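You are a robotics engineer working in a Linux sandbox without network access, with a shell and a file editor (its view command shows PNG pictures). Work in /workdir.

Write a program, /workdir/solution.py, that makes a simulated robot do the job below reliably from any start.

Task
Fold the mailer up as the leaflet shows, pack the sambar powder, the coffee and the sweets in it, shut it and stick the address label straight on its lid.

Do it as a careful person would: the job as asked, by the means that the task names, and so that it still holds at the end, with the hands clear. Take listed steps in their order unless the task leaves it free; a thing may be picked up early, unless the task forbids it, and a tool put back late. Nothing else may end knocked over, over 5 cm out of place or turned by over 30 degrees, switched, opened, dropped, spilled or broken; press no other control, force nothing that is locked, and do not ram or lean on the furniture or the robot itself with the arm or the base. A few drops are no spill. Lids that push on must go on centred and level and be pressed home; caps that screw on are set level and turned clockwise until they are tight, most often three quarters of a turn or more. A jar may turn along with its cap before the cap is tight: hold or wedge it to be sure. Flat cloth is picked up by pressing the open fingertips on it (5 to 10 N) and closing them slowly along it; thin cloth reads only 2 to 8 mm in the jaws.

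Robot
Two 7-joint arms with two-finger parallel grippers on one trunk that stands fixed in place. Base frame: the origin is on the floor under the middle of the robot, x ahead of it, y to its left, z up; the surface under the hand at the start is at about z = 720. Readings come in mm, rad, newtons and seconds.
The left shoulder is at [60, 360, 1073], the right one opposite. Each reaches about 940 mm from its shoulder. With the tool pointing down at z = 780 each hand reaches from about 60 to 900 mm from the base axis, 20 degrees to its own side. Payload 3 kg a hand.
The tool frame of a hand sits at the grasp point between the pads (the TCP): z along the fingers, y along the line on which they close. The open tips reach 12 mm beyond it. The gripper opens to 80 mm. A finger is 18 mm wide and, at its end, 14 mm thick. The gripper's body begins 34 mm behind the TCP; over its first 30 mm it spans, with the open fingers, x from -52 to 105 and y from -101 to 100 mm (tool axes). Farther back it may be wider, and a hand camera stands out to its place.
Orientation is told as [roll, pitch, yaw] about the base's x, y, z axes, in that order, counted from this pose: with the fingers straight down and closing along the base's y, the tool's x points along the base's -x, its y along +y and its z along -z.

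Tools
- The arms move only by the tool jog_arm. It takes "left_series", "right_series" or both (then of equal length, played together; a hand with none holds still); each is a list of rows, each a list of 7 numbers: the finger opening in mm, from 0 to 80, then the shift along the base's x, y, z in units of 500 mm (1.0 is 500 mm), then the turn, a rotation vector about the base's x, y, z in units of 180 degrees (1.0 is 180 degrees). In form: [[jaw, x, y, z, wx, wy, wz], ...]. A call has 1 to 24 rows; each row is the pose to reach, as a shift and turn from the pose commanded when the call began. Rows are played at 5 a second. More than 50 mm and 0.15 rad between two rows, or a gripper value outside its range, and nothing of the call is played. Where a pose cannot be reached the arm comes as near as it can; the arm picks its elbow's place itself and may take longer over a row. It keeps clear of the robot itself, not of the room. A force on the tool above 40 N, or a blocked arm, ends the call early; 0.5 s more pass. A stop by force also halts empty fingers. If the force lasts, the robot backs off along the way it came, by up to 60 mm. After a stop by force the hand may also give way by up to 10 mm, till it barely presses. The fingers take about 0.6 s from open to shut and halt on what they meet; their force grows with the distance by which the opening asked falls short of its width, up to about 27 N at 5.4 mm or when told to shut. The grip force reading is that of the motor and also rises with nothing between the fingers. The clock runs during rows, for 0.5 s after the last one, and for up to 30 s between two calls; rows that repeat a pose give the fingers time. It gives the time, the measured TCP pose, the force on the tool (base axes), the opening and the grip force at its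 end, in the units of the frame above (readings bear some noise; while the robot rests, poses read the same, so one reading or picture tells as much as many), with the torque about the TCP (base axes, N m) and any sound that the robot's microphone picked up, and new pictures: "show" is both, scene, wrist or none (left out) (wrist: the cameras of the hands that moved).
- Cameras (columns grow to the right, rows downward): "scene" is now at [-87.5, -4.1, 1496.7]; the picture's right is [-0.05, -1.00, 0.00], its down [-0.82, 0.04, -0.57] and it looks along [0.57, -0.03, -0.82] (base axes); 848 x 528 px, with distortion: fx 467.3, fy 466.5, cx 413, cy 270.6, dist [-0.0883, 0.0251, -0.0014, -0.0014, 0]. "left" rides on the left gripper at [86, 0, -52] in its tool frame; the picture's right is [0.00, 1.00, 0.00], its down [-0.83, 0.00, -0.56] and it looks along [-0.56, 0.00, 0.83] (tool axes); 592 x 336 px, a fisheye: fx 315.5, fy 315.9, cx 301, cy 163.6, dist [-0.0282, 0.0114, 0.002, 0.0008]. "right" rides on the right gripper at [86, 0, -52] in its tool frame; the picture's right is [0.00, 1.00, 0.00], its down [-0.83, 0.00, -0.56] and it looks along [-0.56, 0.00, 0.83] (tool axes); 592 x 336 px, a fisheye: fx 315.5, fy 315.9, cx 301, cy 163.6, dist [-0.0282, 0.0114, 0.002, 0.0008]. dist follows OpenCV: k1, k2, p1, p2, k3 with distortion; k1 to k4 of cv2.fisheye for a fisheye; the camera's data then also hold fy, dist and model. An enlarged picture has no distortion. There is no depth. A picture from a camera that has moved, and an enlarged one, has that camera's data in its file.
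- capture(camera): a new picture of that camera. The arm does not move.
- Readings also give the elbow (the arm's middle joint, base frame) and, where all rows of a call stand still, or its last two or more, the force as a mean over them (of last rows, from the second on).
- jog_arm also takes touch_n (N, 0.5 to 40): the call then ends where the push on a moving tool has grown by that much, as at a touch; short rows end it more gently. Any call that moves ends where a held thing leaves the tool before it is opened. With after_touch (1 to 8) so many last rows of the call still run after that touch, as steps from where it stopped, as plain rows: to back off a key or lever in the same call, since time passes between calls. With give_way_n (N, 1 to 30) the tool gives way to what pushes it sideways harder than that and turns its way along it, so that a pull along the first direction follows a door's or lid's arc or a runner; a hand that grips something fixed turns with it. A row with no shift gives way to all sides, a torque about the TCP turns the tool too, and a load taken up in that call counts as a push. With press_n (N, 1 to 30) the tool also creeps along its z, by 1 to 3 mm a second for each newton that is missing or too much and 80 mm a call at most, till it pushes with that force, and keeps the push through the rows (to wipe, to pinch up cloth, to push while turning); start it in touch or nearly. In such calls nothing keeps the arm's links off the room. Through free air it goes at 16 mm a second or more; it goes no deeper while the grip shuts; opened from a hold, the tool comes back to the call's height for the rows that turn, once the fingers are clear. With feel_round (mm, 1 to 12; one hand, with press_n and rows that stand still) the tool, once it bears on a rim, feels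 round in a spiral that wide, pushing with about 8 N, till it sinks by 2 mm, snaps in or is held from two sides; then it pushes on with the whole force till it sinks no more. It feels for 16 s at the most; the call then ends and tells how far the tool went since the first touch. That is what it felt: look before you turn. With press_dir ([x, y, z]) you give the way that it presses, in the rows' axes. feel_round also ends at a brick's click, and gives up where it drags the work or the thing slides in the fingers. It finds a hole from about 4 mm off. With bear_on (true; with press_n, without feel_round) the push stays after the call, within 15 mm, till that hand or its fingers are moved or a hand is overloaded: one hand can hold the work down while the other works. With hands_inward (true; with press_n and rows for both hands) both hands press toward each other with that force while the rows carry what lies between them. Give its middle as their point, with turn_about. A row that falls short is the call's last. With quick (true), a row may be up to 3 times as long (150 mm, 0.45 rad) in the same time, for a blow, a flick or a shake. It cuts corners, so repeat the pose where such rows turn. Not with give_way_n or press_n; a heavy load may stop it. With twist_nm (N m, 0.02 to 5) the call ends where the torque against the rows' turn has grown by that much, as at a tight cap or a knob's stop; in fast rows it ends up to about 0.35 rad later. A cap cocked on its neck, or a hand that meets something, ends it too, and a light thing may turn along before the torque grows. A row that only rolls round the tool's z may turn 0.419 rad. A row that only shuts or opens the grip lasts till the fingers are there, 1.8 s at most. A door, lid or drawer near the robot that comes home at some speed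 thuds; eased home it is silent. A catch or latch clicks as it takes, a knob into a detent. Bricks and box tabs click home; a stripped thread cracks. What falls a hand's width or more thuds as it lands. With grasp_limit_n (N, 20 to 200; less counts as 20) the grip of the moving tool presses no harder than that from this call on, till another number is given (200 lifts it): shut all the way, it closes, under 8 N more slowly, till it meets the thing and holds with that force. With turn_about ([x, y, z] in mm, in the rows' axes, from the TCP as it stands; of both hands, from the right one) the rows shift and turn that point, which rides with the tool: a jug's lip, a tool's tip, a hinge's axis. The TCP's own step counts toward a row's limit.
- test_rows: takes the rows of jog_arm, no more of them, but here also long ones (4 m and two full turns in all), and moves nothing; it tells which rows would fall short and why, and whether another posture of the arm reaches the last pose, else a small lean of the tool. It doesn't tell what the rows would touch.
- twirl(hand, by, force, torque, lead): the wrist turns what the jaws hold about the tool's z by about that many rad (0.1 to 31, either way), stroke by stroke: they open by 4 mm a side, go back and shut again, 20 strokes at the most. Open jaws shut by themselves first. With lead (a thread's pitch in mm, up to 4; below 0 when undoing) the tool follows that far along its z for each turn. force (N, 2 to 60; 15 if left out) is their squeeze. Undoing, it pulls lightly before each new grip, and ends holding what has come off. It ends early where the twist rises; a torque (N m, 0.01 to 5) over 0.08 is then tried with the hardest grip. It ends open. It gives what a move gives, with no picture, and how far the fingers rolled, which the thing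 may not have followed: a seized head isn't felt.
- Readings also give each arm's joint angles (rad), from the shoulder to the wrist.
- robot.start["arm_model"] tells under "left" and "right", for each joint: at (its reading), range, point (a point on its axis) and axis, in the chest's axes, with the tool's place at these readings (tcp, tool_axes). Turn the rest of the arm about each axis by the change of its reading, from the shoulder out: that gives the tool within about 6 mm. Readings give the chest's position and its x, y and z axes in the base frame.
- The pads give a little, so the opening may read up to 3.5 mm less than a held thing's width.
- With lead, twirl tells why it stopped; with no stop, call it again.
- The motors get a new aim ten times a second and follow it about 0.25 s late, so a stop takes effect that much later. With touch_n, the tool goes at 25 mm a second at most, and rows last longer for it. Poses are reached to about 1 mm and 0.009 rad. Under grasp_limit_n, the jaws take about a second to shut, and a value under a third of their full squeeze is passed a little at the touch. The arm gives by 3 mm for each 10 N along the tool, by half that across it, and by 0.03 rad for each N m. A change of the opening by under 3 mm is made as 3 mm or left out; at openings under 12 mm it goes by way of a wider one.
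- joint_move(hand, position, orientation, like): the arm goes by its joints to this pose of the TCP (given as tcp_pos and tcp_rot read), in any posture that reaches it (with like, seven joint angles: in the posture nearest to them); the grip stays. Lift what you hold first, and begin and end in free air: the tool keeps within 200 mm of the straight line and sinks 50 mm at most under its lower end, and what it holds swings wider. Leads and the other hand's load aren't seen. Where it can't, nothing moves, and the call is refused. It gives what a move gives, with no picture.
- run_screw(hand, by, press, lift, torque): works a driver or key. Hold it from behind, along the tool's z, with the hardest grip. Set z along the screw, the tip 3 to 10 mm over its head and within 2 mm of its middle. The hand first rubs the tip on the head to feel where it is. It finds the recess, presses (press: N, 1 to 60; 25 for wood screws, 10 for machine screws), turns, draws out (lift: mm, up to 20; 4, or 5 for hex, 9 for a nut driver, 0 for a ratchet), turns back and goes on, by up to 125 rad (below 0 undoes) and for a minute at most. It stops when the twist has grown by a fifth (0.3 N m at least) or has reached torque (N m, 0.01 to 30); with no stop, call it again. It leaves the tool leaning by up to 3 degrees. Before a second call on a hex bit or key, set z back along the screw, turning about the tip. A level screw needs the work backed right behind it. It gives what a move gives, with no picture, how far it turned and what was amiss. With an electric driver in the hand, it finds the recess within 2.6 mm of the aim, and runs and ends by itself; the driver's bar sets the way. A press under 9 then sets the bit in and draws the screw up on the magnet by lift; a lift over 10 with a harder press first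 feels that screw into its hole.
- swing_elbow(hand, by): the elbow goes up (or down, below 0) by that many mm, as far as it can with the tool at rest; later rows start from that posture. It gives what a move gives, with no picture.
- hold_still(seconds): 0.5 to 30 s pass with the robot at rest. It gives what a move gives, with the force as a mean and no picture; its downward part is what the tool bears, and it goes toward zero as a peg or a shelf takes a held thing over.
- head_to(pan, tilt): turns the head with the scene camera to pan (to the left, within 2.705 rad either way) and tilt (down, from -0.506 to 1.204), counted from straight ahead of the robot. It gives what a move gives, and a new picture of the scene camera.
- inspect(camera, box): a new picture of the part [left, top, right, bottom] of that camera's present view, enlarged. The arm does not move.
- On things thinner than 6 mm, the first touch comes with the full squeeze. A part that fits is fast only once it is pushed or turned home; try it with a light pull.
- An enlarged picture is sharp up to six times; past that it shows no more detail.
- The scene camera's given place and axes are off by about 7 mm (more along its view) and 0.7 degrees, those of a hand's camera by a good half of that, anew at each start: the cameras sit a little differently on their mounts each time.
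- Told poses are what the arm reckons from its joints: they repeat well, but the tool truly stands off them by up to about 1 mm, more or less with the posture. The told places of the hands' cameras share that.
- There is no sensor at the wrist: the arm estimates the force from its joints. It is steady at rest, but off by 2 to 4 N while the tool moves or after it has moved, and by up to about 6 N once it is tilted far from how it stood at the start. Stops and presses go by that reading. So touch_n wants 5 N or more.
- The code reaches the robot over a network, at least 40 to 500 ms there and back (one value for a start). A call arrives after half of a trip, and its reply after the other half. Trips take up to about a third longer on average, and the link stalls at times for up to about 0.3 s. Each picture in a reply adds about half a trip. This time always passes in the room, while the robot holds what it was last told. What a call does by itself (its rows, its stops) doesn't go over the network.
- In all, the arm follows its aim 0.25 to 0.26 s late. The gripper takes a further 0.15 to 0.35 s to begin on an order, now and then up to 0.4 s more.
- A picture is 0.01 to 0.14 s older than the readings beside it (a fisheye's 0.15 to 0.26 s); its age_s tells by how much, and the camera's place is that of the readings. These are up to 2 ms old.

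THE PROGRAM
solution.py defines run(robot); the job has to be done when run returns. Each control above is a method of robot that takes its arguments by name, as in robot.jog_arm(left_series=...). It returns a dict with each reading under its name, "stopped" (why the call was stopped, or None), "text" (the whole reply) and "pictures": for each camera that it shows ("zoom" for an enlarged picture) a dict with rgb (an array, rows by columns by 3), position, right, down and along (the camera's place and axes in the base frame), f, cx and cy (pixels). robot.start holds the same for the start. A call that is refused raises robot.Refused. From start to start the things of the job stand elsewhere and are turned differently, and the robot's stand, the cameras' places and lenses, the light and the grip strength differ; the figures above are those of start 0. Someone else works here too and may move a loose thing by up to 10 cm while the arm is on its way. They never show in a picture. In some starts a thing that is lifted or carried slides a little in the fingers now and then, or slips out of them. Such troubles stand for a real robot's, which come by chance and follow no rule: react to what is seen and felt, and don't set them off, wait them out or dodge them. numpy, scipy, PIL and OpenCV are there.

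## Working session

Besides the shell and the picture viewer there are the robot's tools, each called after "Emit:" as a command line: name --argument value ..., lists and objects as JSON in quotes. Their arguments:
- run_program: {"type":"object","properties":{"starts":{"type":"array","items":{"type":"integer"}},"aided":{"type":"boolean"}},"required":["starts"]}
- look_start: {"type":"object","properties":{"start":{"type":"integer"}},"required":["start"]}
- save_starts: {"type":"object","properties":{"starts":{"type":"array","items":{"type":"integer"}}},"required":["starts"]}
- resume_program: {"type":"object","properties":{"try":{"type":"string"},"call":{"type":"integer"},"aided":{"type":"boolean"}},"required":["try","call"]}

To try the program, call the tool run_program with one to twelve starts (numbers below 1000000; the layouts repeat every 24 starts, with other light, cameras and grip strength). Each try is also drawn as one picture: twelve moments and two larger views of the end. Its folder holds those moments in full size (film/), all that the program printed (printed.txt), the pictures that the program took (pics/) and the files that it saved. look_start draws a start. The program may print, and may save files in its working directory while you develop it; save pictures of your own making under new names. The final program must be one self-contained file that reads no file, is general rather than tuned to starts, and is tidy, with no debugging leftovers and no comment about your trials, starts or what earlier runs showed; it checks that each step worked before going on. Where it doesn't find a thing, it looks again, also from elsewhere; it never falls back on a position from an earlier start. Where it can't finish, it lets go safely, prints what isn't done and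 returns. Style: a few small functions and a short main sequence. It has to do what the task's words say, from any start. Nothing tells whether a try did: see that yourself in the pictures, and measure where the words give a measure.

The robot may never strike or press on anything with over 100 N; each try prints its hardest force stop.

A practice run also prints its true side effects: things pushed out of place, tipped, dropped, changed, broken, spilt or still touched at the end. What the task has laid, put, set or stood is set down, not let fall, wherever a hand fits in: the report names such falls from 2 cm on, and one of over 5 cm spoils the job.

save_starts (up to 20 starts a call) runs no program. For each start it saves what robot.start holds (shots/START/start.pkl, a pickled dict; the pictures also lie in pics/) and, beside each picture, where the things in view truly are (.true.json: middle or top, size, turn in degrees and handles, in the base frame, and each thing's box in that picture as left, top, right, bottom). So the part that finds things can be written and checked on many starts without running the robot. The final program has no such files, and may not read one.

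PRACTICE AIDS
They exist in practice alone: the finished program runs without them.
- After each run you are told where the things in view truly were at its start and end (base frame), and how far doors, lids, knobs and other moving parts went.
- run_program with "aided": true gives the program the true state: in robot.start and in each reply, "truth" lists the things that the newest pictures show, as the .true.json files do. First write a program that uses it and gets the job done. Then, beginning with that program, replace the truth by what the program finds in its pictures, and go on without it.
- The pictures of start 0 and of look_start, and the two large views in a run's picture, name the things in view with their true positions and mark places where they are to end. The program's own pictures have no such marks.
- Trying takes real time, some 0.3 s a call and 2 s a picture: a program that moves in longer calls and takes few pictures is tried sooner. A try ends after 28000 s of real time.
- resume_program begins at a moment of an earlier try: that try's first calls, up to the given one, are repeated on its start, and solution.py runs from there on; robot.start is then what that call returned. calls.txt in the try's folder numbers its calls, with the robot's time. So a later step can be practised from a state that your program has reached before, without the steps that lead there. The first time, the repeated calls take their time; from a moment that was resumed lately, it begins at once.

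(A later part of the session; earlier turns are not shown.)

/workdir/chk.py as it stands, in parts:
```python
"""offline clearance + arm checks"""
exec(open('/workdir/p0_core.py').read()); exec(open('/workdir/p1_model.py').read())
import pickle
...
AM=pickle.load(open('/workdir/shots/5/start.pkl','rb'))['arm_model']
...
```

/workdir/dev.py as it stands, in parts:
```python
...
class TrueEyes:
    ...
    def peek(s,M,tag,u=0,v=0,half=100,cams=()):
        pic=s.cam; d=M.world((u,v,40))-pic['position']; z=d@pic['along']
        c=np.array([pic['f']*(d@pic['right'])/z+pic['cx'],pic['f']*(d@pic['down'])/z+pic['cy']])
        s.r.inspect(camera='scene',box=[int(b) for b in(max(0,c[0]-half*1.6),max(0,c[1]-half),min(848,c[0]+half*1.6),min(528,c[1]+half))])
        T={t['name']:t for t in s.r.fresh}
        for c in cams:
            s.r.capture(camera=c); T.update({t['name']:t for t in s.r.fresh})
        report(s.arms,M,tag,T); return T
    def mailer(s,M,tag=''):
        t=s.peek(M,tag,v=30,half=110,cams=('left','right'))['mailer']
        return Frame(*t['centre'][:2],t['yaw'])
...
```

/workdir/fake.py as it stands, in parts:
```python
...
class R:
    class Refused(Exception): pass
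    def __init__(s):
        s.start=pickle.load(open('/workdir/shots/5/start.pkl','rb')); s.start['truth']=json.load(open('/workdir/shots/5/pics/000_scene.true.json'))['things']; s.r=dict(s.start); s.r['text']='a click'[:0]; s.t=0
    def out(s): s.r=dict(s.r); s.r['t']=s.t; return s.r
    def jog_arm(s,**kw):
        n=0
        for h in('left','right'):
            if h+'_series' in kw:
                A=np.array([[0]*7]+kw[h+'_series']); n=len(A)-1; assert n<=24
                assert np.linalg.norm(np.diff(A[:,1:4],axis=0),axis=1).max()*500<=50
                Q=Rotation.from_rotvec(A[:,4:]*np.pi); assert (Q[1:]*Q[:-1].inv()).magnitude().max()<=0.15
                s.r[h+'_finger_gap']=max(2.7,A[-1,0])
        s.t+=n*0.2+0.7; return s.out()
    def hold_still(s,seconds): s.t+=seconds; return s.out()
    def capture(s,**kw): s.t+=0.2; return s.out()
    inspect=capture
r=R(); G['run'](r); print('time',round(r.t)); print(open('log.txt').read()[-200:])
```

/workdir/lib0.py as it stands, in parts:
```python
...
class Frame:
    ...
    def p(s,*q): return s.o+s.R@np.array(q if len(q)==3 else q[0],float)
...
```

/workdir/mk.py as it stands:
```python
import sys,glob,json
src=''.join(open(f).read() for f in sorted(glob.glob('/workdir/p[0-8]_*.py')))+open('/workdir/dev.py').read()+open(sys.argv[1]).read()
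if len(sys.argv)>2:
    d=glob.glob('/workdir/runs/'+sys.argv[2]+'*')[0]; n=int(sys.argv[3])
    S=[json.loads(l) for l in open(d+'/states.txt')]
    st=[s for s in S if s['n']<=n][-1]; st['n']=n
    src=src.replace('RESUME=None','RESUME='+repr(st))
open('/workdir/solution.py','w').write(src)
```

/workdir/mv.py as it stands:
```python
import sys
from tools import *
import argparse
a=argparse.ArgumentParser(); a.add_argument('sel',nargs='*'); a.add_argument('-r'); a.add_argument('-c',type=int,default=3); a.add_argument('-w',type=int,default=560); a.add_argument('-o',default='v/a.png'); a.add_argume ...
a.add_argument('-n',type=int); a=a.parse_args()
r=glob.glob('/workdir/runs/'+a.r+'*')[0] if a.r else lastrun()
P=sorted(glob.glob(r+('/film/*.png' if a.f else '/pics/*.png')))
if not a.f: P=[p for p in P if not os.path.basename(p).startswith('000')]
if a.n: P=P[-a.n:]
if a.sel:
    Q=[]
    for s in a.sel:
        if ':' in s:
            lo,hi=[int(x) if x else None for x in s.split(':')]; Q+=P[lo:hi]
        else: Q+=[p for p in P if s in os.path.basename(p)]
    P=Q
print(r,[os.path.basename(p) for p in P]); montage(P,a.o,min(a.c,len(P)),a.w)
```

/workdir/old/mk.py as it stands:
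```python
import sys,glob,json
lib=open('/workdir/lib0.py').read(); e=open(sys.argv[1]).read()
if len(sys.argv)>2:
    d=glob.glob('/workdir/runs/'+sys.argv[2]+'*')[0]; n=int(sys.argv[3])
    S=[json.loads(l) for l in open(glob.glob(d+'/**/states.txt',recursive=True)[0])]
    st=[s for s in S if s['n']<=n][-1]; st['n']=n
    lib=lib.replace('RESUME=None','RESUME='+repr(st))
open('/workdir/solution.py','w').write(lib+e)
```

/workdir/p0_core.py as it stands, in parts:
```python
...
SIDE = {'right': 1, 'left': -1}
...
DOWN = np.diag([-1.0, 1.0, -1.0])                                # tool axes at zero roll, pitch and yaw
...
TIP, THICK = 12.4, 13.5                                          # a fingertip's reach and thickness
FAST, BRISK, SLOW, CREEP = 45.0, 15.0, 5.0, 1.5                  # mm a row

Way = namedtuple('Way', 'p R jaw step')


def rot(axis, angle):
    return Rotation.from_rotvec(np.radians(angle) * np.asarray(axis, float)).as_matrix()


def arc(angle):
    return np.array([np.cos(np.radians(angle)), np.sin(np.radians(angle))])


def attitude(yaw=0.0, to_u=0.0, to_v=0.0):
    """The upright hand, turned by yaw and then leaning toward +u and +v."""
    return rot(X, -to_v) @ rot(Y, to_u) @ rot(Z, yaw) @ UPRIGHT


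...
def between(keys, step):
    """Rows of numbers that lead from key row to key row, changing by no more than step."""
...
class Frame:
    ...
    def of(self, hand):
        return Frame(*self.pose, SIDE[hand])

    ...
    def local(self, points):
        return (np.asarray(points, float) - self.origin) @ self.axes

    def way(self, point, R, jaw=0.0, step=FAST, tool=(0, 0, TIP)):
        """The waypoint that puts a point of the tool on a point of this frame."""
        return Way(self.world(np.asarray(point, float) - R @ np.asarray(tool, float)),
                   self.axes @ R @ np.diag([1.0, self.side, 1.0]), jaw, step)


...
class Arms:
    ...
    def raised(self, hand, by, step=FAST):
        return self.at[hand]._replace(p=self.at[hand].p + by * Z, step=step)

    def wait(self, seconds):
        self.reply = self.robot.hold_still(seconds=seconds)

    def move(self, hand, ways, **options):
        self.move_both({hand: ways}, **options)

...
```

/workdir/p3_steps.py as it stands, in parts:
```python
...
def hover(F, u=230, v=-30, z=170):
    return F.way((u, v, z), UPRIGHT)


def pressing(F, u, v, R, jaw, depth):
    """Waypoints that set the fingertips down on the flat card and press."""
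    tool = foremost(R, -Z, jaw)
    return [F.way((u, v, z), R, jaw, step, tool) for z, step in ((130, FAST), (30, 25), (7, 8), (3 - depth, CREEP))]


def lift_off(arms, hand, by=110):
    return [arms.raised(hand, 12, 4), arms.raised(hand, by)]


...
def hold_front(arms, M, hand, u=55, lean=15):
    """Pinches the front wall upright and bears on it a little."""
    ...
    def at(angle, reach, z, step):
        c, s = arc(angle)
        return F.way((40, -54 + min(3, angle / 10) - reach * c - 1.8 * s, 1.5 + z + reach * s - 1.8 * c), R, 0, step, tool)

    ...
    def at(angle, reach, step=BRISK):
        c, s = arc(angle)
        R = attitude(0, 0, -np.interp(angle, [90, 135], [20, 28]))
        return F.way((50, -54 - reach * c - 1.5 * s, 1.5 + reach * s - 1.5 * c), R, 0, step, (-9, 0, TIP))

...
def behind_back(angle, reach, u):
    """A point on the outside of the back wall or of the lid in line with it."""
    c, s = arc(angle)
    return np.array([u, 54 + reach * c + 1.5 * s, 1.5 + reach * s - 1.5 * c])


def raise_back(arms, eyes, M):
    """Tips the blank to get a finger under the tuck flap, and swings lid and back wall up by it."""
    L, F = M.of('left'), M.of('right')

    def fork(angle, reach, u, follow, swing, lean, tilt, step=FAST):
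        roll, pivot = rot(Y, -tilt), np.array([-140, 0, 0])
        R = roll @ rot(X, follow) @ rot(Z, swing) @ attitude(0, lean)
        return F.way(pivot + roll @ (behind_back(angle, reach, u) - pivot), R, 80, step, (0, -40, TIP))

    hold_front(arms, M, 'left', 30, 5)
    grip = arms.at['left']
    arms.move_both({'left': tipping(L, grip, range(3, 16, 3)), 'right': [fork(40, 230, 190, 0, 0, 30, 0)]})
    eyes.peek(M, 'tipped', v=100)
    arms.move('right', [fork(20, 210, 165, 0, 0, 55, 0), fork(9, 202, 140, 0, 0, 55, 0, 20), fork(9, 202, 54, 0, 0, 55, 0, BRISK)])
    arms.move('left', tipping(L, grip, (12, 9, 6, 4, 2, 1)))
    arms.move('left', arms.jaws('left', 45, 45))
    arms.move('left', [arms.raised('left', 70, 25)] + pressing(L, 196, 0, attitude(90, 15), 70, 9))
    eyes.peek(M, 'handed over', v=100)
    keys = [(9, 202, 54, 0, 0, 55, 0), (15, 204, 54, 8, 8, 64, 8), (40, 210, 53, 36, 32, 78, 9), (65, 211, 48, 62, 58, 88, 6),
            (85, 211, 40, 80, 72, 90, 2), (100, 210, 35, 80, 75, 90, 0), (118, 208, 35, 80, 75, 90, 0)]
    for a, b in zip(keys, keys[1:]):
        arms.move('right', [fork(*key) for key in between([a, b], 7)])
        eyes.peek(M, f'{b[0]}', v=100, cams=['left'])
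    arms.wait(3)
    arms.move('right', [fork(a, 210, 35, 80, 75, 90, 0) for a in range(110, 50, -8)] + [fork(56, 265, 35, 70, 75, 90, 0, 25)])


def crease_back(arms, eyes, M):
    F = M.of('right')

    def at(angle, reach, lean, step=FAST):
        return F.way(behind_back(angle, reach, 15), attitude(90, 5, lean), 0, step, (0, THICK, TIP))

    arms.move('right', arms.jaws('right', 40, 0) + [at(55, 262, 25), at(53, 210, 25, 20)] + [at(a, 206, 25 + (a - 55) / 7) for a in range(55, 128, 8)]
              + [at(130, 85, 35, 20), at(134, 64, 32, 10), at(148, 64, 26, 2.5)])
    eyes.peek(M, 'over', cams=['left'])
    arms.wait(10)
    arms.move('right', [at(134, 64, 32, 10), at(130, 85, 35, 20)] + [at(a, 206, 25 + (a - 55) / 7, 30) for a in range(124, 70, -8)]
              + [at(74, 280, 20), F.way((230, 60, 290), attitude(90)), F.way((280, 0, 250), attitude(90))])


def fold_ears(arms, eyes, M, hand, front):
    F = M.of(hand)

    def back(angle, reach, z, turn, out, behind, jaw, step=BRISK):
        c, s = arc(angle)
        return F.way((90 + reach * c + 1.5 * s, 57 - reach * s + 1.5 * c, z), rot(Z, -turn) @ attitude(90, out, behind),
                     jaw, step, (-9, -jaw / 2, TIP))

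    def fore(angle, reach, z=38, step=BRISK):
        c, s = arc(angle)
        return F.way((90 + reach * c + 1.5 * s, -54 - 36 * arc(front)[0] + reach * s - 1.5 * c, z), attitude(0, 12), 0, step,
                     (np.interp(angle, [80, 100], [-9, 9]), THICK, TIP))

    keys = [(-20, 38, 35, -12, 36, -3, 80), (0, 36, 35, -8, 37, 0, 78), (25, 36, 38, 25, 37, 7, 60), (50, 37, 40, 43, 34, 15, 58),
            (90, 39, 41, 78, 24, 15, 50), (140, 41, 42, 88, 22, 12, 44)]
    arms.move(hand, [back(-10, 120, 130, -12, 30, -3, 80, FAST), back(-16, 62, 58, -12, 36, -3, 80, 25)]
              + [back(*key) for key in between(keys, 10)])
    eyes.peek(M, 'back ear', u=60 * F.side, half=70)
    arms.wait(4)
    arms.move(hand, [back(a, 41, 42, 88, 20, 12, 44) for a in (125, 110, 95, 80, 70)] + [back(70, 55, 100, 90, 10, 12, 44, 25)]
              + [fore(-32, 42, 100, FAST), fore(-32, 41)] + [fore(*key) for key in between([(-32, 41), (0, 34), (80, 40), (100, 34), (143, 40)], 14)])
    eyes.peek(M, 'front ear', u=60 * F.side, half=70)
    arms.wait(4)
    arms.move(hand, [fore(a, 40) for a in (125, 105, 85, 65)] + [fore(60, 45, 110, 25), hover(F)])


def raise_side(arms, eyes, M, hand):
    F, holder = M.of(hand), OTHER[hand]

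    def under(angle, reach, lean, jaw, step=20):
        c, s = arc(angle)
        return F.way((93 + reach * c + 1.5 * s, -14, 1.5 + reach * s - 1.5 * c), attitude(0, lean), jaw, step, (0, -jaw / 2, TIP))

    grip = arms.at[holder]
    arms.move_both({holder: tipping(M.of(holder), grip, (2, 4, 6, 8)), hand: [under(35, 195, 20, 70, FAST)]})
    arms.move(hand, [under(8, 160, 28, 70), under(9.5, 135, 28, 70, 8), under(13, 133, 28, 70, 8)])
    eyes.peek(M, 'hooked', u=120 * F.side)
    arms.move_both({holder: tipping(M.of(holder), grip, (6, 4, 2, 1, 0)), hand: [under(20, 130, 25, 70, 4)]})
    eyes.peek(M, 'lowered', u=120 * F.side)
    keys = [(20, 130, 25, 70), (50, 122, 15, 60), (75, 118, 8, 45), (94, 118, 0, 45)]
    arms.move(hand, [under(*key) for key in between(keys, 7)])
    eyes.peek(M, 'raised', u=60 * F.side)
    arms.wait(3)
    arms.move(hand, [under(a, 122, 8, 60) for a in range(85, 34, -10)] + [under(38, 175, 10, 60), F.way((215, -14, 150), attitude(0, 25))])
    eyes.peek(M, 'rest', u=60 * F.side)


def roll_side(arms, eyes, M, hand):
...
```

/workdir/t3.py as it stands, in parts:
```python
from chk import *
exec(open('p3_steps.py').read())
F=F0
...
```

View /workdir/v/a.png

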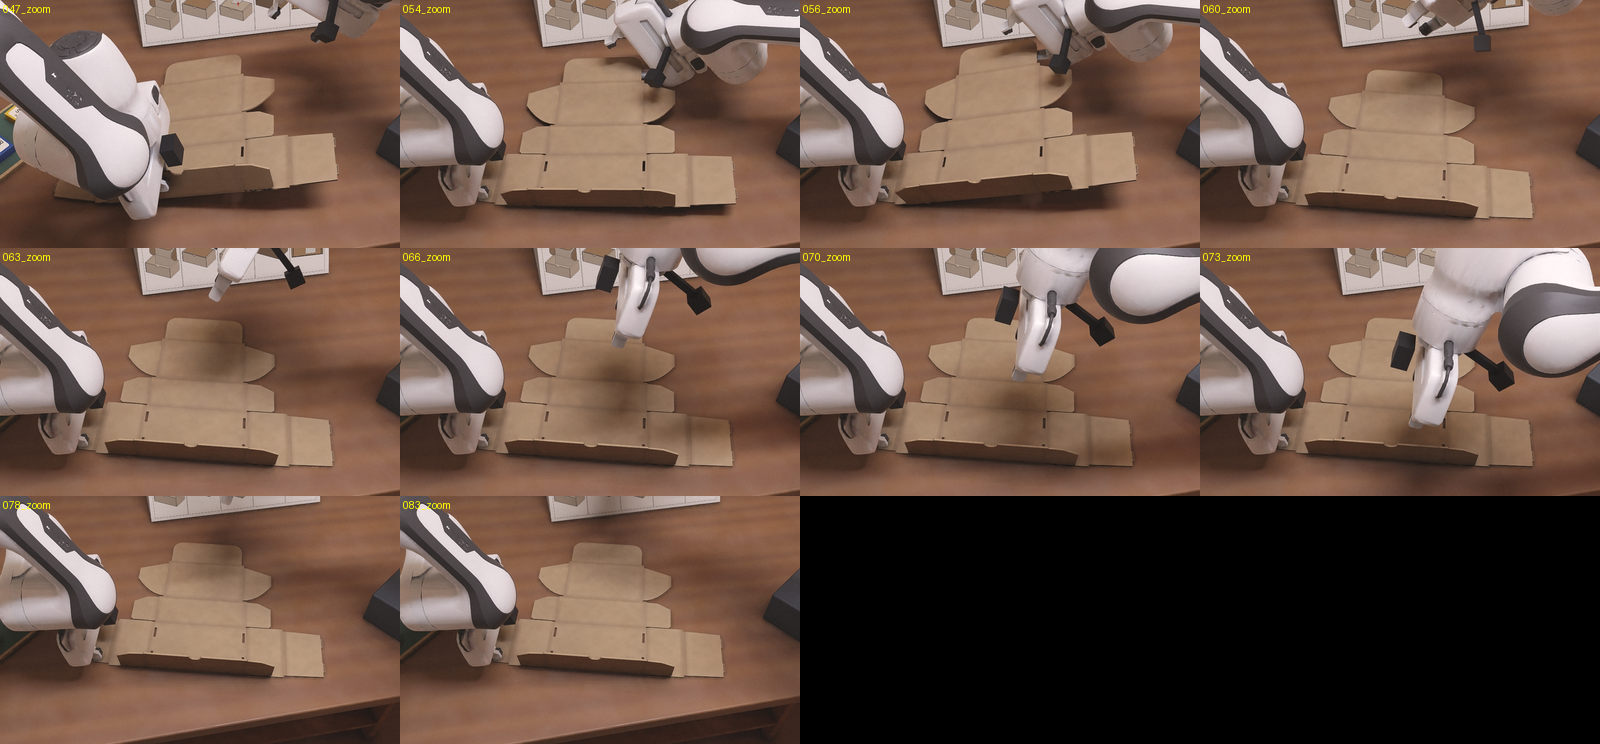

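```bash
cd /workdir && cat > jq.py <<'E'
import sys,json,glob,numpy as np
d=glob.glob('/workdir/runs/'+sys.argv[1]+'*')[0]; h=sys.argv[2]; last=None
for l in open(d+'/states.txt'):
    s=json.loads(l); q=np.round(s['q'][h],2)
    if last is None or abs(q-last).max()>0.15: print(s['n'],q,np.round(s['elbow'][h]),np.round(s[h][0])); last=q
E
python3 jq.py 049 right; python3 -c "
from chk import *
for h in AM: print(h,np.round(AM[h]['range'],2).tolist(), np.round(AM[h]['axis'],2).tolist(), np.round(AM[h]['point']).tolist())"
```

```text
30 [ 1.48 -0.52 -1.3   2.74 -0.8   0.73  1.  ] [ 126. -505. 1358.] [ 419. -248.  902.]
34 [ 2.23 -1.03 -1.96  1.92 -0.62  0.71  0.56] [ 296. -539. 1209.] [ 689. -208.  899.]
36 [ 2.46 -1.52 -2.    1.66 -0.49  0.47  0.24] [ 354. -501. 1055.] [724. -91. 791.]
44 [ 2.37 -1.46 -1.76  1.73 -0.57  0.92 -0.28] [ 343. -522. 1094.] [665. -70. 919.]
47 [ 2.35 -1.26 -1.67  1.88 -0.71  1.16 -0.43] [ 332. -518. 1161.] [585. -65. 958.]
50 [ 2.25 -1.06 -1.61  2.2  -0.91  1.03 -0.32] [ 298. -525. 1224.] [509. -62. 956.]
56 [ 2.16 -1.02 -1.57  2.51 -1.01  0.88 -0.11] [ 278. -539. 1238.] [393. -53. 925.]
60 [ 2.54 -1.18 -1.74  1.58 -0.73  1.38 -0.59] [ 351. -462. 1182.] [641. -79. 965.]
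64 [ 2.86 -1.42 -1.61  1.06 -1.01  1.79 -0.62] [ 383. -369. 1117.] [687. -62. 942.]
left [[-2.86, 2.86], [-1.73, 1.73], [-2.86, 2.86], [0.1, 3.04], [-2.86, 2.86], [-0.58, 3.12], [-3.65, 2.08]] [[0.0, 0.0, -1.0], [0.16, 0.99, 0.0], [0.3, -0.05, -0.95], [0.24, 0.97, 0.03], [-0.66, 0.15, 0.73], [0.21, 0.98, -0.0], [-0.0, 0.0, 1.0]] [[60.0, 360.0, 0.0], [60.0, 360.0, 0.0], [-34.0, 375.0, 301.0], [42.0, 356.0, 326.0], [355.0, 283.0, 101.0], [355.0, 283.0, 101.0], [442.0, 264.0, -6.0]]
right [[-2.86, 2.86], [-1.73, 1.73], [-2.86, 2.86], [0.1, 3.04], [-2.86, 2.86], [-0.58, 3.12], [-3.65, 2.08]] [[0.0, 0.0, 1.0], [-0.17, 0.99, 0.0], [0.27, 0.05, 0.96], [-0.24, 0.97, 0.02], [0.83, 0.22, -0.51], [-0.26, 0.97, -0.0], [0.0, -0.0, -1.0]] [[60.0, -360.0, 0.0], [60.0, -360.0, 0.0], [145.0, -346.0, 304.0], [222.0, -326.0, 282.0], [582.0, -233.0, 156.0], [582.0, -233.0, 156.0], [668.0, -211.0, 49.0]]
```

```bash
cd /workdir && python3 jq.py 049 left; python3 - <<'E'
s=open('p0_core.py').read()
s=s.replace('''    def move(self, hand, ways, **options):''','''    def unwind(self, hand, way):
        """Goes to a waypoint in free air, with shoulder and wrist in the posture that leaves them most room."""
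        self.reply = self.robot.joint_move(hand=hand, position=way.p.tolist(), like=ROOMY,
                                           orientation=Rotation.from_matrix(way.R @ DOWN).as_euler('xyz').tolist())
        self.at[hand] = way._replace(jaw=self.at[hand].jaw)

    def move(self, hand, ways, **options):''')
s=s.replace('''
Way = namedtuple''','''ROOMY = [-1.3, 0.6, 1.5, 2.5, -0.7, 0.8, 0.6]                    # joint angles in rad, the elbow out

Way = namedtuple''')
open('p0_core.py','w').write(s)
s=open('p3_steps.py').read()
a=s.index("    arms.move('left', [arms.raised('left', 70, 25)] + pressing(L, 196"); b=s.index('def crease_back')
s=s[:a]+'''    arms.move('left', [arms.raised('left', 70, 25)] + pressing(L, 40, -20, attitude(0, 15, 8), 40, 7))
    eyes.peek(M, 'handed over', v=100)
    keys = [(9, 202, 54, 0, 0, 55), (15, 204, 54, 8, 8, 64), (40, 210, 53, 36, 32, 78), (65, 211, 50, 62, 50, 88), (75, 211, 50, 70, 52, 90)]
    arms.move('right', [fork(*key) for key in between(keys, 7)])
    eyes.peek(M, '75', v=100, cams=['left'])
    arms.move('right', [fork(*key) for key in between([keys[-1], (38, 211, 50, 36, 36, 80)], 8)])
    arms.move('left', lift_off(arms, 'left') + pressing(L, 196, 0, attitude(90, 15), 70, 9))
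    eyes.peek(M, 'moved', v=100)
    keys = [(38, 211, 50, 36, 36, 80), (65, 211, 45, 62, 58, 88), (85, 211, 40, 80, 72, 90), (120, 208, 35, 80, 75, 90)]
    for a, b in zip(keys, keys[1:]):
        arms.move('right', [fork(*key) for key in between([a, b], 7)])
        eyes.peek(M, f'{b[0]}', v=100, cams=['left'])
    arms.wait(3)
    arms.move('right', [fork(a, 210, 35, 80, 75, 90) for a in range(112, 50, -8)] + [fork(56, 265, 35, 70, 75, 90, 25)])


'''+s[b:]
s=s.replace('''    def fork(angle, reach, u, follow, swing, lean, tilt, step=FAST):
        roll, pivot = rot(Y, -tilt), np.array([-140, 0, 0])
        R = roll @ rot(X, follow) @ rot(Z, swing) @ attitude(0, lean)
        return F.way(pivot + roll @ (behind_back(angle, reach, u) - pivot), R, 80, step, (0, -40, TIP))
''','''    def fork(angle, reach, u, follow, swing, lean, step=FAST):
        return F.way(behind_back(angle, reach, u), rot(X, follow) @ rot(Z, swing) @ attitude(0, lean), 80, step, (0, -40, TIP))
''').replace("fork(40, 230, 190, 0, 0, 30, 0)","fork(40, 230, 190, 0, 0, 30)").replace("[fork(20, 210, 165, 0, 0, 55, 0), fork(9, 202, 140, 0, 0, 55, 0, 20), fork(9, 202, 54, 0, 0, 55, 0, BRISK)]","[fork(20, 210, 165, 0, 0, 55), fork(9, 202, 140, 0, 0, 55, 20), fork(9, 202, 54, 0, 0, 55, BRISK)]")
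open('p3_steps.py','w').write(s)
E
cat > m2.py <<'E'
def main(arms,eyes,M):
    for h in SIDE: arms.unwind(h,hover(M.of(h),300,0,260))
    raise_back(arms,eyes,M); M=eyes.mailer(M,'raised')
    crease_back(arms,eyes,M); M=eyes.mailer(M,'BACK')
    fold_ears(arms,eyes,M,'right',78); M=eyes.mailer(M,'EARS')
E
python3 mk.py m2.py 047 30 && sed -i 's/    inspect=capture/    inspect=joint_move=head_to=capture/' fake.py && python3 fake.py 2>&1 | tail -2
```

```text
30 [-0.   -0.01  0.35  2.59  0.01  0.56  0.22] [ 134.  332. 1390.] [475. 209. 902.]
32 [ 0.38  0.5   0.31  2.38 -0.29  0.26 -0.75] [ 255.  255. 1313.] [425.  14. 770.]
34 [-0.15  0.51  0.74  2.51 -0.12  0.1  -1.06] [ 273.  336. 1319.] [427.  31. 805.]
37 [ 0.37  0.49  0.31  2.39 -0.26  0.24 -0.77] [ 254.  257. 1314.] [425.  14. 772.]
39 [-0.12  0.6   0.44  2.44  0.1   0.12 -1.52] [ 302.  353. 1292.] [496. 166. 728.]
[85] EARS t=104 |l F(0 0 0) g70.0 |r F(0 0 0) g2.7 |  M(489 -22 721 -83)
```

Emit:
resume_program --try "047_start5" --call 30 --aided true

```text
start 5: the program ran to its end; ended at 182 s after 56 calls; force stops 0; side effects: parcel left inner is still touched; picture: runs/050_start5/film.png
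truly, at the start (base frame, mm): mailer middle [489.0, -22.0, 721.0], turned -83.0 degrees; sambar powder middle [494.0, 397.0, 738.0], turned -135.0 degrees; mailer inside top [493.0, -22.0, 723.0], turned -83.0 degrees; coffee middle [558.0, 342.0, 738.0], turned -131.0 degrees; sweets middle [623.0, 287.0, 738.0], turned -127.0 degrees; address label middle [505.0, -467.0, 795.0], turned -46.0 degrees; mailer left inner wall middle [464.0, 179.0, 721.0], turned to 0.0 degrees (shut 90.0, open 0.0); mailer left wall top middle [468.0, 142.0, 721.0], turned to 0.0 degrees (shut 90.0, open 0.0); parcel goods board middle [558.0, 342.0, 724.0], turned -131.0 degrees; mailer left outer wall middle [473.0, 105.0, 721.0], turned to -0.0 degrees (shut 90.0, open 0.0); mailer left front ear middle [389.0, 80.0, 721.0], turned to -0.0 degrees (shut 90.0, open 0.0); mailer left back ear middle [561.0, 102.0, 721.0], turned to 0.0 degrees (shut 90.0, open 0.0); mailer right lid wing middle [677.0, -107.0, 721.0], turned to 0.0 degrees (shut 90.0, open 0.0); mailer right back ear middle [590.0, -124.0, 721.0], turned to 0.0 degrees (shut 90.0, open 0.0); mailer right inner wall middle [515.0, -224.0, 721.0], turned to 0.0 degrees (shut 90.0, open 0.0); mailer right wall top middle [510.0, -187.0, 721.0], turned to 0.0 degrees (shut 90.0, open 0.0)
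truly, at the end (base frame, mm): mailer middle [477.0, -15.0, 722.0], turned -95.0 degrees; sambar powder middle [494.0, 397.0, 738.0], turned -135.0 degrees; mailer inside top [481.0, -16.0, 723.0], turned -95.0 degrees; sweets middle [623.0, 287.0, 738.0], turned -127.0 degrees; address label middle [505.0, -467.0, 795.0], turned -46.0 degrees; mailer left inner wall middle [496.0, 187.0, 721.0], turned to 0.2 degrees (shut 90.0, open 0.0); mailer left wall top middle [493.0, 150.0, 721.0], turned to -0.2 degrees (shut 90.0, open 0.0); mailer left outer wall middle [489.0, 112.0, 721.0], turned to -0.0 degrees (shut 90.0, open 0.0); mailer left back ear middle [550.0, 92.0, 754.0], turned to -8.0 degrees (shut 90.0, open 0.0); mailer left front ear middle [425.0, 104.0, 753.0], turned to 0.0 degrees (shut 90.0, open 0.0); mailer left lid wing middle [559.0, 85.0, 841.0], turned to 1.2 degrees (shut 90.0, open 0.0); mailer right lid wing middle [539.0, -129.0, 841.0], turned to 0.0 degrees (shut 90.0, open 0.0); parcel goods board middle [558.0, 342.0, 724.0], turned -131.0 degrees; mailer right inner wall middle [459.0, -218.0, 722.0], turned to -0.0 degrees (shut 90.0, open 0.0); mailer back wall middle [537.0, -21.0, 756.0], turned to 80.8 degrees (shut 90.0, open 0.0); mailer right wall top middle [462.0, -181.0, 722.0], turned to 0.0 degrees (shut 90.0, open 0.0)
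truly, parts that move: mailer left inner wall turns from 90 (shut) to 0 (open) degrees: 0 at the start, 0 to 5.5 on the way, 0.2 at the end; mailer left wall top turns from 90 (shut) to 0 (open) degrees: 0 at the start, -0.3 to 6.2 on the way, -0.2 at the end; mailer left outer wall turns from 90 (shut) to 0 (open) degrees: -0 at the start, -0 to 2.7 on the way, -0 at the end; mailer left front ear turns from 90 (shut) to 0 (open) degrees: -0 at the start, -0 to 0.1 on the way, 0 at the end; mailer left back ear turns from 90 (shut) to 0 (open) degrees: 0 at the start, -20.1 to 0.5 on the way, -8 at the end; mailer right lid wing turns from 90 (shut) to 0 (open) degrees: 0 at the start, 0 to 0 on the way, 0 at the end; mailer right back ear turns from 90 (shut) to 0 (open) degrees: 0 at the start, -20.1 to 135.7 on the way, 77.7 at the end; mailer right inner wall turns from 90 (shut) to 0 (open) degrees: 0 at the start, -0.1 to 0 on the way, -0 at the end
```

```bash
cd /workdir && ./lg; python3 mv.py zoom -w 400 -c 4 | tail -1
```

```text
== 050_start5
[37] tipped t=79 |l F(1 1 -0) g2.7 |r F(0 1 2) g79.9 | FW=88 LIW=6 LOW=3 LWT=6 M(476 -18 764 -96 tilt 15)
[43] handed over t=93 |l F(-1 1 10) g39.1 |r F(0 0 -0) g80.1 | BW=8 FW=78 lid=6 M(475 -21 721 -96)
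[46] 75 t=97 |l F(-0 2 10) g39.1 |r F(2 2 -2) g80.1 | BW=68 FW=78 lid=11 tuck=2 M(475 -21 721 -96)
[50] moved t=107 |l F(-2 -2 22) g70.4 |r F(0 1 -1) g79.9 | lid=2 tuck=2 M(471 -20 722 -96)
[53] 65 t=109 |l F(-2 -2 22) g70.4 |r F(2 1 1) g80.1 | lid=6 tuck=2 M(471 -20 724 -96 tilt 2)
[56] 85 t=112 |l F(-2 -2 21) g70.4 |r F(-0 1 -0) g80.1 | LOW=2 lid=8 tuck=2 M(471 -20 725 -96 tilt 2)
[59] 120 t=114 |l F(-1 -2 21) g70.4 |r F(1 1 -0) g80.1 | FW=78 lid=8 tuck=2 M(471 -20 722 -96)
[64] raised t=122 |l F(-1 -2 22) g70.4 |r F(1 -1 -1) g79.9 |  M(471 -20 722 -96)
[68] over t=131 |l F(-2 -2 21) g70.4 |r F(-0 6 10) g0.0 | BW=142 FW=78 LBE=-10 RBE=-10 M(471 -20 721 -96)
[74] BACK t=150 |l F(-2 -3 22) g70.4 |r F(2 -2 -0) g0.0 | BW=85 FW=78 LBE=-8 M(470 -20 722 -97)
[77] back ear t=160 |l F(-1 -2 22) g70.4 |r F(2 -0 1) g45.1 q5=-2.2 q6=1.2 | BW=82 FW=78 LBE=-8 RBE=136 M(470 -20 721 -97)
[81] front ear t=173 |l F(-9 3 22) g70.4 |r F(3 1 1) g0.0 q5=-1.7 q6=1.0 | FW=75 LBE=-8 RBE=78 RFE=148 M(478 -14 722 -95)
[86] EARS t=181 |l F(-8 3 22) g70.4 |r F(2 -0 -0) g0.0 | BW=81 LBE=-8 M(477 -15 722 -95)
/workdir/runs/050_start5 ['050_zoom.png', '058_zoom.png', '061_zoom.png', '067_zoom.png', '069_zoom.png', '073_zoom.png', '076_zoom.png', '081_zoom.png', '087_zoom.png', '093_zoom.png', '100_zoom.png', '105_zoom.png', '109_zoom.png']
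```

View /workdir/v/a.png

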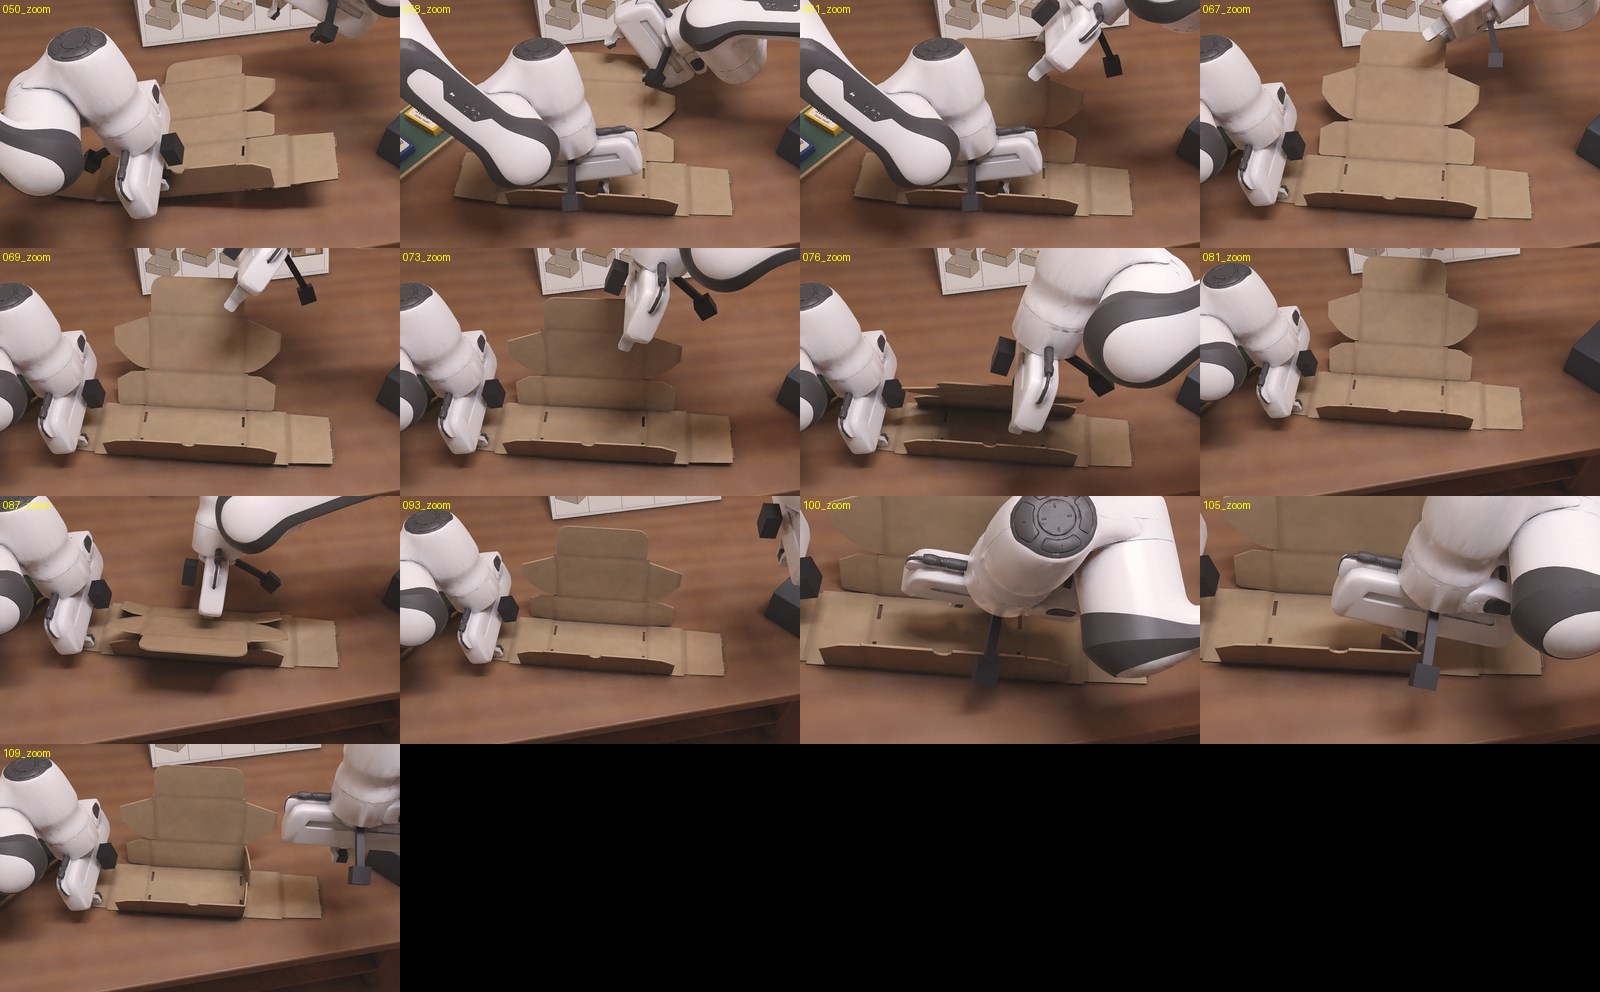

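```bash
cd /workdir && cat >> dev.py <<'E'
def trace(arms,eyes,M,every=3,u=0,v=0,half=80,cams=()):
    """makes every move stop and peek each few rows"""
    play=arms.play
    def slow(rows,options):
        n=len(next(iter(rows.values()))); k=min(n,every)
        r=play({h:w[:k] for h,w in rows.items()},options)
        h=list(rows)[-1]; w=arms.at[h]
        eyes.peek(M,f"{h[0]}{M.local(w.p+TIP*w.R[:,2]).round().astype(int)}",u,v,half,cams)
        return k if r==24 else r
    arms.play=slow
def untrace(arms): del arms.play
E
python3 - <<'E'
s=open('/workdir/p3_steps.py').read()
a=s.index('def fold_ears'); b=s.index('def raise_side')
s=s[:a]+'''def fold_back_ear(arms, eyes, M, hand):
    F = M.of(hand)

    def at(angle, reach, z, turn, out, behind, jaw, step=BRISK):
        c, s = arc(angle)
        return F.way((90 + reach * c + 1.5 * s, 57 - reach * s + 1.5 * c, z), rot(Z, -turn) @ attitude(90, out, behind),
                     jaw, step, (-9, -jaw / 2, TIP))

    keys = [(-20, 38, 35, -12, 36, -3, 80), (0, 36, 35, -8, 37, 0, 78), (25, 36, 38, 25, 37, 7, 60), (50, 37, 40, 43, 34, 15, 58),
            (90, 39, 41, 78, 24, 15, 50), (140, 41, 42, 88, 22, 12, 44)]
    arms.move(hand, [at(-10, 120, 130, -12, 30, -3, 80, FAST), at(-16, 62, 58, -12, 36, -3, 80, 25)] + [at(*key) for key in between(keys, 10)])
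    arms.wait(4)
    arms.move(hand, [at(a, 41, 42, 88, 20, 12, 44) for a in (125, 110, 95, 80, 70)] + [at(70, 55, 100, 90, 10, 12, 44, 25)])


def fold_front_ear(arms, eyes, M, hand, front):
    F = M.of(hand)

    def at(angle, reach, z=38, step=BRISK):
        c, s = arc(angle)
        return F.way((90 + reach * c + 1.5 * s, -54 - 36 * arc(front)[0] + reach * s - 1.5 * c, z), attitude(0, 12), 0, step,
                     (np.interp(angle, [80, 100], [-9, 9]), THICK, TIP))

    arms.move(hand, [at(-32, 42, 100, FAST), at(-32, 41)] + [at(*key) for key in between([(-32, 41), (0, 34), (80, 40), (100, 34), (143, 40)], 14)])
    arms.wait(4)
    arms.move(hand, [at(a, 40) for a in (125, 105, 85, 65)] + [at(60, 45, 110, 25), hover(F)])


'''+s[b:]
open('/workdir/p3_steps.py','w').write(s)
E
cat > m2.py <<'E'
def main(arms,eyes,M):
    trace(arms,eyes,M,3,60,0,70,['left'])
    fold_back_ear(arms,eyes,M,'right')
    fold_front_ear(arms,eyes,M,'right',78); M=eyes.mailer(M,'EARS')
E
python3 mk.py m2.py 050 74 && python3 fake.py 2>&1 | tail -2
```

```text
[163] EARS t=55 |l F(0 0 0) g80.1 |r F(0 0 0) g2.7 |  M(489 -22 721 -83)
```

Emit:
resume_program --try "050_start5" --call 74 --aided true

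```text
start 5: the program ran to its end; ended at 216 s after 90 calls; force stops 0; side effects: parcel left inner is still touched; picture: runs/051_start5/film.png
truly, at the start (base frame, mm): mailer middle [489.0, -22.0, 721.0], turned -83.0 degrees; sambar powder middle [494.0, 397.0, 738.0], turned -135.0 degrees; mailer inside top [493.0, -22.0, 723.0], turned -83.0 degrees; coffee middle [558.0, 342.0, 738.0], turned -131.0 degrees; sweets middle [623.0, 287.0, 738.0], turned -127.0 degrees; address label middle [505.0, -467.0, 795.0], turned -46.0 degrees; mailer left inner wall middle [464.0, 179.0, 721.0], turned to 0.0 degrees (shut 90.0, open 0.0); mailer left wall top middle [468.0, 142.0, 721.0], turned to 0.0 degrees (shut 90.0, open 0.0); parcel goods board middle [558.0, 342.0, 724.0], turned -131.0 degrees; mailer left outer wall middle [473.0, 105.0, 721.0], turned to -0.0 degrees (shut 90.0, open 0.0); mailer left front ear middle [389.0, 80.0, 721.0], turned to -0.0 degrees (shut 90.0, open 0.0); mailer left back ear middle [561.0, 102.0, 721.0], turned to 0.0 degrees (shut 90.0, open 0.0); mailer right lid wing middle [677.0, -107.0, 721.0], turned to 0.0 degrees (shut 90.0, open 0.0); mailer right back ear middle [590.0, -124.0, 721.0], turned to 0.0 degrees (shut 90.0, open 0.0); mailer right inner wall middle [515.0, -224.0, 721.0], turned to 0.0 degrees (shut 90.0, open 0.0); mailer right wall top middle [510.0, -187.0, 721.0], turned to 0.0 degrees (shut 90.0, open 0.0)
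truly, at the end (base frame, mm): mailer middle [477.0, -16.0, 722.0], turned -95.0 degrees; sambar powder middle [494.0, 397.0, 738.0], turned -135.0 degrees; mailer inside top [481.0, -16.0, 723.0], turned -95.0 degrees; sweets middle [623.0, 287.0, 738.0], turned -127.0 degrees; address label middle [505.0, -467.0, 795.0], turned -46.0 degrees; mailer left inner wall middle [496.0, 187.0, 721.0], turned to 0.2 degrees (shut 90.0, open 0.0); mailer left wall top middle [492.0, 149.0, 721.0], turned to -0.2 degrees (shut 90.0, open 0.0); mailer left outer wall middle [489.0, 112.0, 721.0], turned to -0.0 degrees (shut 90.0, open 0.0); mailer left back ear middle [551.0, 92.0, 753.0], turned to -7.9 degrees (shut 90.0, open 0.0); mailer left front ear middle [425.0, 104.0, 753.0], turned to 0.0 degrees (shut 90.0, open 0.0); mailer left lid wing middle [563.0, 84.0, 841.0], turned to 1.2 degrees (shut 90.0, open 0.0); parcel goods board middle [558.0, 342.0, 724.0], turned -131.0 degrees; mailer right lid wing middle [544.0, -130.0, 840.0], turned to 0.0 degrees (shut 90.0, open 0.0); mailer right inner wall middle [459.0, -218.0, 722.0], turned to -0.1 degrees (shut 90.0, open 0.0); mailer back wall middle [538.0, -21.0, 756.0], turned to 78.7 degrees (shut 90.0, open 0.0); mailer right wall top middle [462.0, -181.0, 722.0], turned to -0.1 degrees (shut 90.0, open 0.0)
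truly, parts that move: mailer left inner wall turns from 90 (shut) to 0 (open) degrees: 0 at the start, 0 to 5.5 on the way, 0.2 at the end; mailer left wall top turns from 90 (shut) to 0 (open) degrees: 0 at the start, -0.3 to 6.2 on the way, -0.2 at the end; mailer left outer wall turns from 90 (shut) to 0 (open) degrees: -0 at the start, -0 to 2.7 on the way, -0 at the end; mailer left front ear turns from 90 (shut) to 0 (open) degrees: -0 at the start, -0 to 0.1 on the way, 0 at the end; mailer left back ear turns from 90 (shut) to 0 (open) degrees: 0 at the start, -20.1 to 0.5 on the way, -7.9 at the end; mailer right lid wing turns from 90 (shut) to 0 (open) degrees: 0 at the start, 0 to 0 on the way, 0 at the end; mailer right back ear turns from 90 (shut) to 0 (open) degrees: 0 at the start, -20.1 to 134.1 on the way, 77.9 at the end; mailer right inner wall turns from 90 (shut) to 0 (open) degrees: 0 at the start, -0.1 to 0 on the way, -0.1 at the end
```

```bash
cd /workdir && ./lg | sed 's/ g70.4//; s/LBE=-8//'
```

```text
== 051_start5
[78] r[238  33 155] t=152 |l F(-2 -2 21) |r F(1 -1 -1) g60.2 | BW=85  RBE=-8 M(470 -20 722 -97)
[81] r[194  40  87] t=154 |l F(-1 -2 21) |r F(1 -1 0) g80.1 |  RBE=-8 M(470 -20 722 -97)
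[84] r[157  37  43] t=156 |l F(-1 -2 21) |r F(1 1 -0) g80.1 |  RBE=-8 M(470 -20 722 -97)
[87] r[140  27  29] t=158 |l F(-2 -2 22) |r F(0 0 -3) g80.1 |  RBE=-6 M(470 -20 722 -97)
[90] r[133  18  31] t=160 |l F(-1 -2 22) |r F(0 1 -3) g74.1 |  RBE=6 M(470 -20 722 -97)
[93] r[125  14  34] t=164 |l F(-2 -2 22) |r F(2 1 -1) g66.3 q5=-1.8 q6=0.1 | BW=90  RBE=15 M(470 -20 722 -97)
[96] r[117  13  36] t=165 |l F(-2 -2 22) |r F(1 2 1) g60.5 q5=-2.1 q6=0.3 | BW=90  RBE=25 M(470 -20 722 -97)
[99] r[100   3  43] t=168 |l F(-2 -2 22) |r F(1 2 -1) g57.6 q5=-2.2 q6=0.5 | BW=90  RBE=50 M(470 -20 722 -97)
[102] r[89  2 43] t=170 |l F(-2 -2 21) |r F(2 1 -0) g54.7 q5=-2.3 q6=0.7 | BW=90 FW=78  RBE=65 M(470 -20 722 -97)
[105] r[77  3 44] t=172 |l F(-1 -2 22) |r F(3 1 1) g52.0 q5=-2.3 q6=0.9 | BW=90 FW=78  RBE=80 M(470 -20 722 -97)
[108] r[62  6 44] t=174 |l F(-1 -2 21) |r F(2 0 0) g49.0 q5=-2.3 q6=1.0 | BW=89 FW=78  RBE=99 M(470 -20 722 -97)
[111] r[43 15 43] t=177 |l F(-2 -2 22) |r F(2 -1 1) g45.1 q5=-2.2 q6=1.1 | BW=83 FW=78  RBE=127 M(470 -20 722 -97)
[114] r[38 20 43] t=179 |l F(-1 -2 21) |r F(3 -1 1) g45.1 q5=-2.2 q6=1.2 | BW=79 FW=78  RBE=134 M(470 -20 721 -97)
[118] r[66  7 44] t=185 |l F(-2 -2 22) |r F(1 0 2) g45.1 q5=-2.2 q6=1.1 | BW=79 FW=78  RBE=94 M(470 -20 722 -97)
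[121] r[85  6 63] t=187 |l F(-2 -2 23) |r F(1 1 -0) g45.1 q5=-2.1 q6=1.1 | BW=79 FW=78  RBE=78 M(470 -20 722 -97)
[124] r[ 88  -3 103] t=188 |l F(-2 -1 21) |r F(-0 -1 0) g45.1 q5=-1.8 q6=1.2 | FW=78  RBE=78 M(470 -20 722 -97)
[127] r[138 -94  97] t=190 |l F(-2 -2 22) |r F(2 0 -1) g0.0 q5=-1.7 q6=1.2 | FW=78  RBE=78 M(470 -20 722 -97)
[130] r[138 -94  60] t=192 |l F(-1 -2 22) |r F(0 0 -0) g0.0 q5=-1.8 q6=1.1 | FW=78  RBE=78 M(470 -20 722 -97)
[133] r[137 -93  35] t=194 |l F(-1 -2 22) |r F(0 1 -0) g0.0 q5=-1.9 q6=1.1 | FW=78  RBE=78 M(470 -20 722 -97)
[136] r[137 -72  35] t=196 |l F(-1 -2 22) |r F(2 1 -0) g0.0 q5=-1.8 q6=1.1 | FW=79  RBE=78 RFE=3 M(470 -20 722 -97)
[139] r[133 -48  35] t=197 |l F(-1 -2 21) |r F(5 -1 0) g0.0 q5=-1.8 q6=1.1 | FW=94  RBE=78 RFE=22 M(470 -20 722 -96)
[142] r[112 -31  35] t=199 |l F(-1 -1 22) |r F(3 -0 0) g0.0 q5=-1.8 q6=1.0 | FW=91  RBE=78 RFE=77 M(471 -20 722 -96)
[145] r[ 92 -19  35] t=201 |l F(-9 2 20) |r F(4 3 -0) g0.0 q5=-1.7 q6=1.0 | FW=90  RBE=78 RFE=119 M(479 -14 722 -95)
[148] r[ 72 -27  35] t=202 |l F(-7 3 21) |r F(2 1 -0) g0.0 q5=-1.8 q6=1.0 | BW=79 FW=74  RBE=78 RFE=147 M(478 -15 722 -95)
[152] r[101 -20  35] t=209 |l F(-7 2 21) |r F(-0 -0 -1) g0.0 q5=-1.7 q6=1.0 | FW=74  RBE=78 RFE=91 M(477 -15 722 -95)
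[155] r[121 -35  35] t=211 |l F(-7 3 20) |r F(0 0 -2) g0.0 q5=-1.8 q6=1.0 | FW=74  RBE=78 RFE=85 M(477 -15 722 -95)
[158] r[127 -32 107] t=213 |l F(-7 3 20) |r F(0 1 -1) g0.0 |  RBE=78 RFE=85 M(477 -15 722 -95)
[161] r[230 -30 170] t=214 |l F(-6 2 21) |r F(1 0 0) g0.0 | BW=79 FW=74  M(477 -16 722 -95)
[164] EARS t=214 |l F(-6 2 21) |r F(1 0 0) g0.0 | BW=79  M(477 -16 722 -95)
```

```bash
cd /workdir && python3 - <<'E'
s=open('/workdir/p3_steps.py').read()
s=s.replace('''            (90, 39, 41, 78, 24, 15, 50), (140, 41, 42, 88, 22, 12, 44)]''','''            (65, 36, 41, 58, 31, 15, 55), (90, 30, 41, 78, 26, 15, 50), (100, 29, 41, 82, 24, 14, 48),
            (120, 33, 41, 86, 22, 12, 46), (138, 43, 41, 88, 22, 12, 44)]''')
s=s.replace("[at(a, 41, 42, 88, 20, 12, 44) for a in (125, 110, 95, 80, 70)]","[at(a, r, 41, 88, 20, 12, 44) for a, r in ((120, 35), (95, 32), (70, 35))]")
a=s.index('def fold_front_ear'); b=s.index('def raise_side')
s=s[:a]+'''def fold_front_ear(arms, eyes, M, hand):
    F = M.of(hand)

    def at(u, v, z=30, step=BRISK):
        return F.way((u, v, z), attitude(0, 12), 0, step)

    arms.move(hand, [at(138, -94, 100, FAST), at(138, -94), at(138, -48), at(126, -23, step=8), at(98, -29, step=SLOW), at(74, -30, step=8)])
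    arms.wait(4)
    arms.move(hand, [at(122, -30), at(126, -30, 105, 25), hover(F)])


'''+s[b:]
open('/workdir/p3_steps.py','w').write(s)
E
cat > m2.py <<'E'
def main(arms,eyes,M):
    fold_back_ear(arms,eyes,M,'right'); M=eyes.mailer(M,'BE')
    fold_front_ear(arms,eyes,M,'right'); M=eyes.mailer(M,'EARS')
    arms.move('left',lift_off(arms,'left'))
    hold_front(arms,M,'left'); M=eyes.mailer(M,'held')
    raise_side(arms,eyes,M,'right'); M=eyes.mailer(M,'RAISED')
    roll_side(arms,eyes,M,'right'); M=eyes.mailer(M,'ROLLED')
E
python3 mk.py m2.py 050 74 && python3 fake.py 2>&1 | tail -2
```

```text
[120] ROLLED t=71 |l F(0 0 0) g2.7 |r F(0 0 0) g2.7 |  M(489 -22 721 -83)
```

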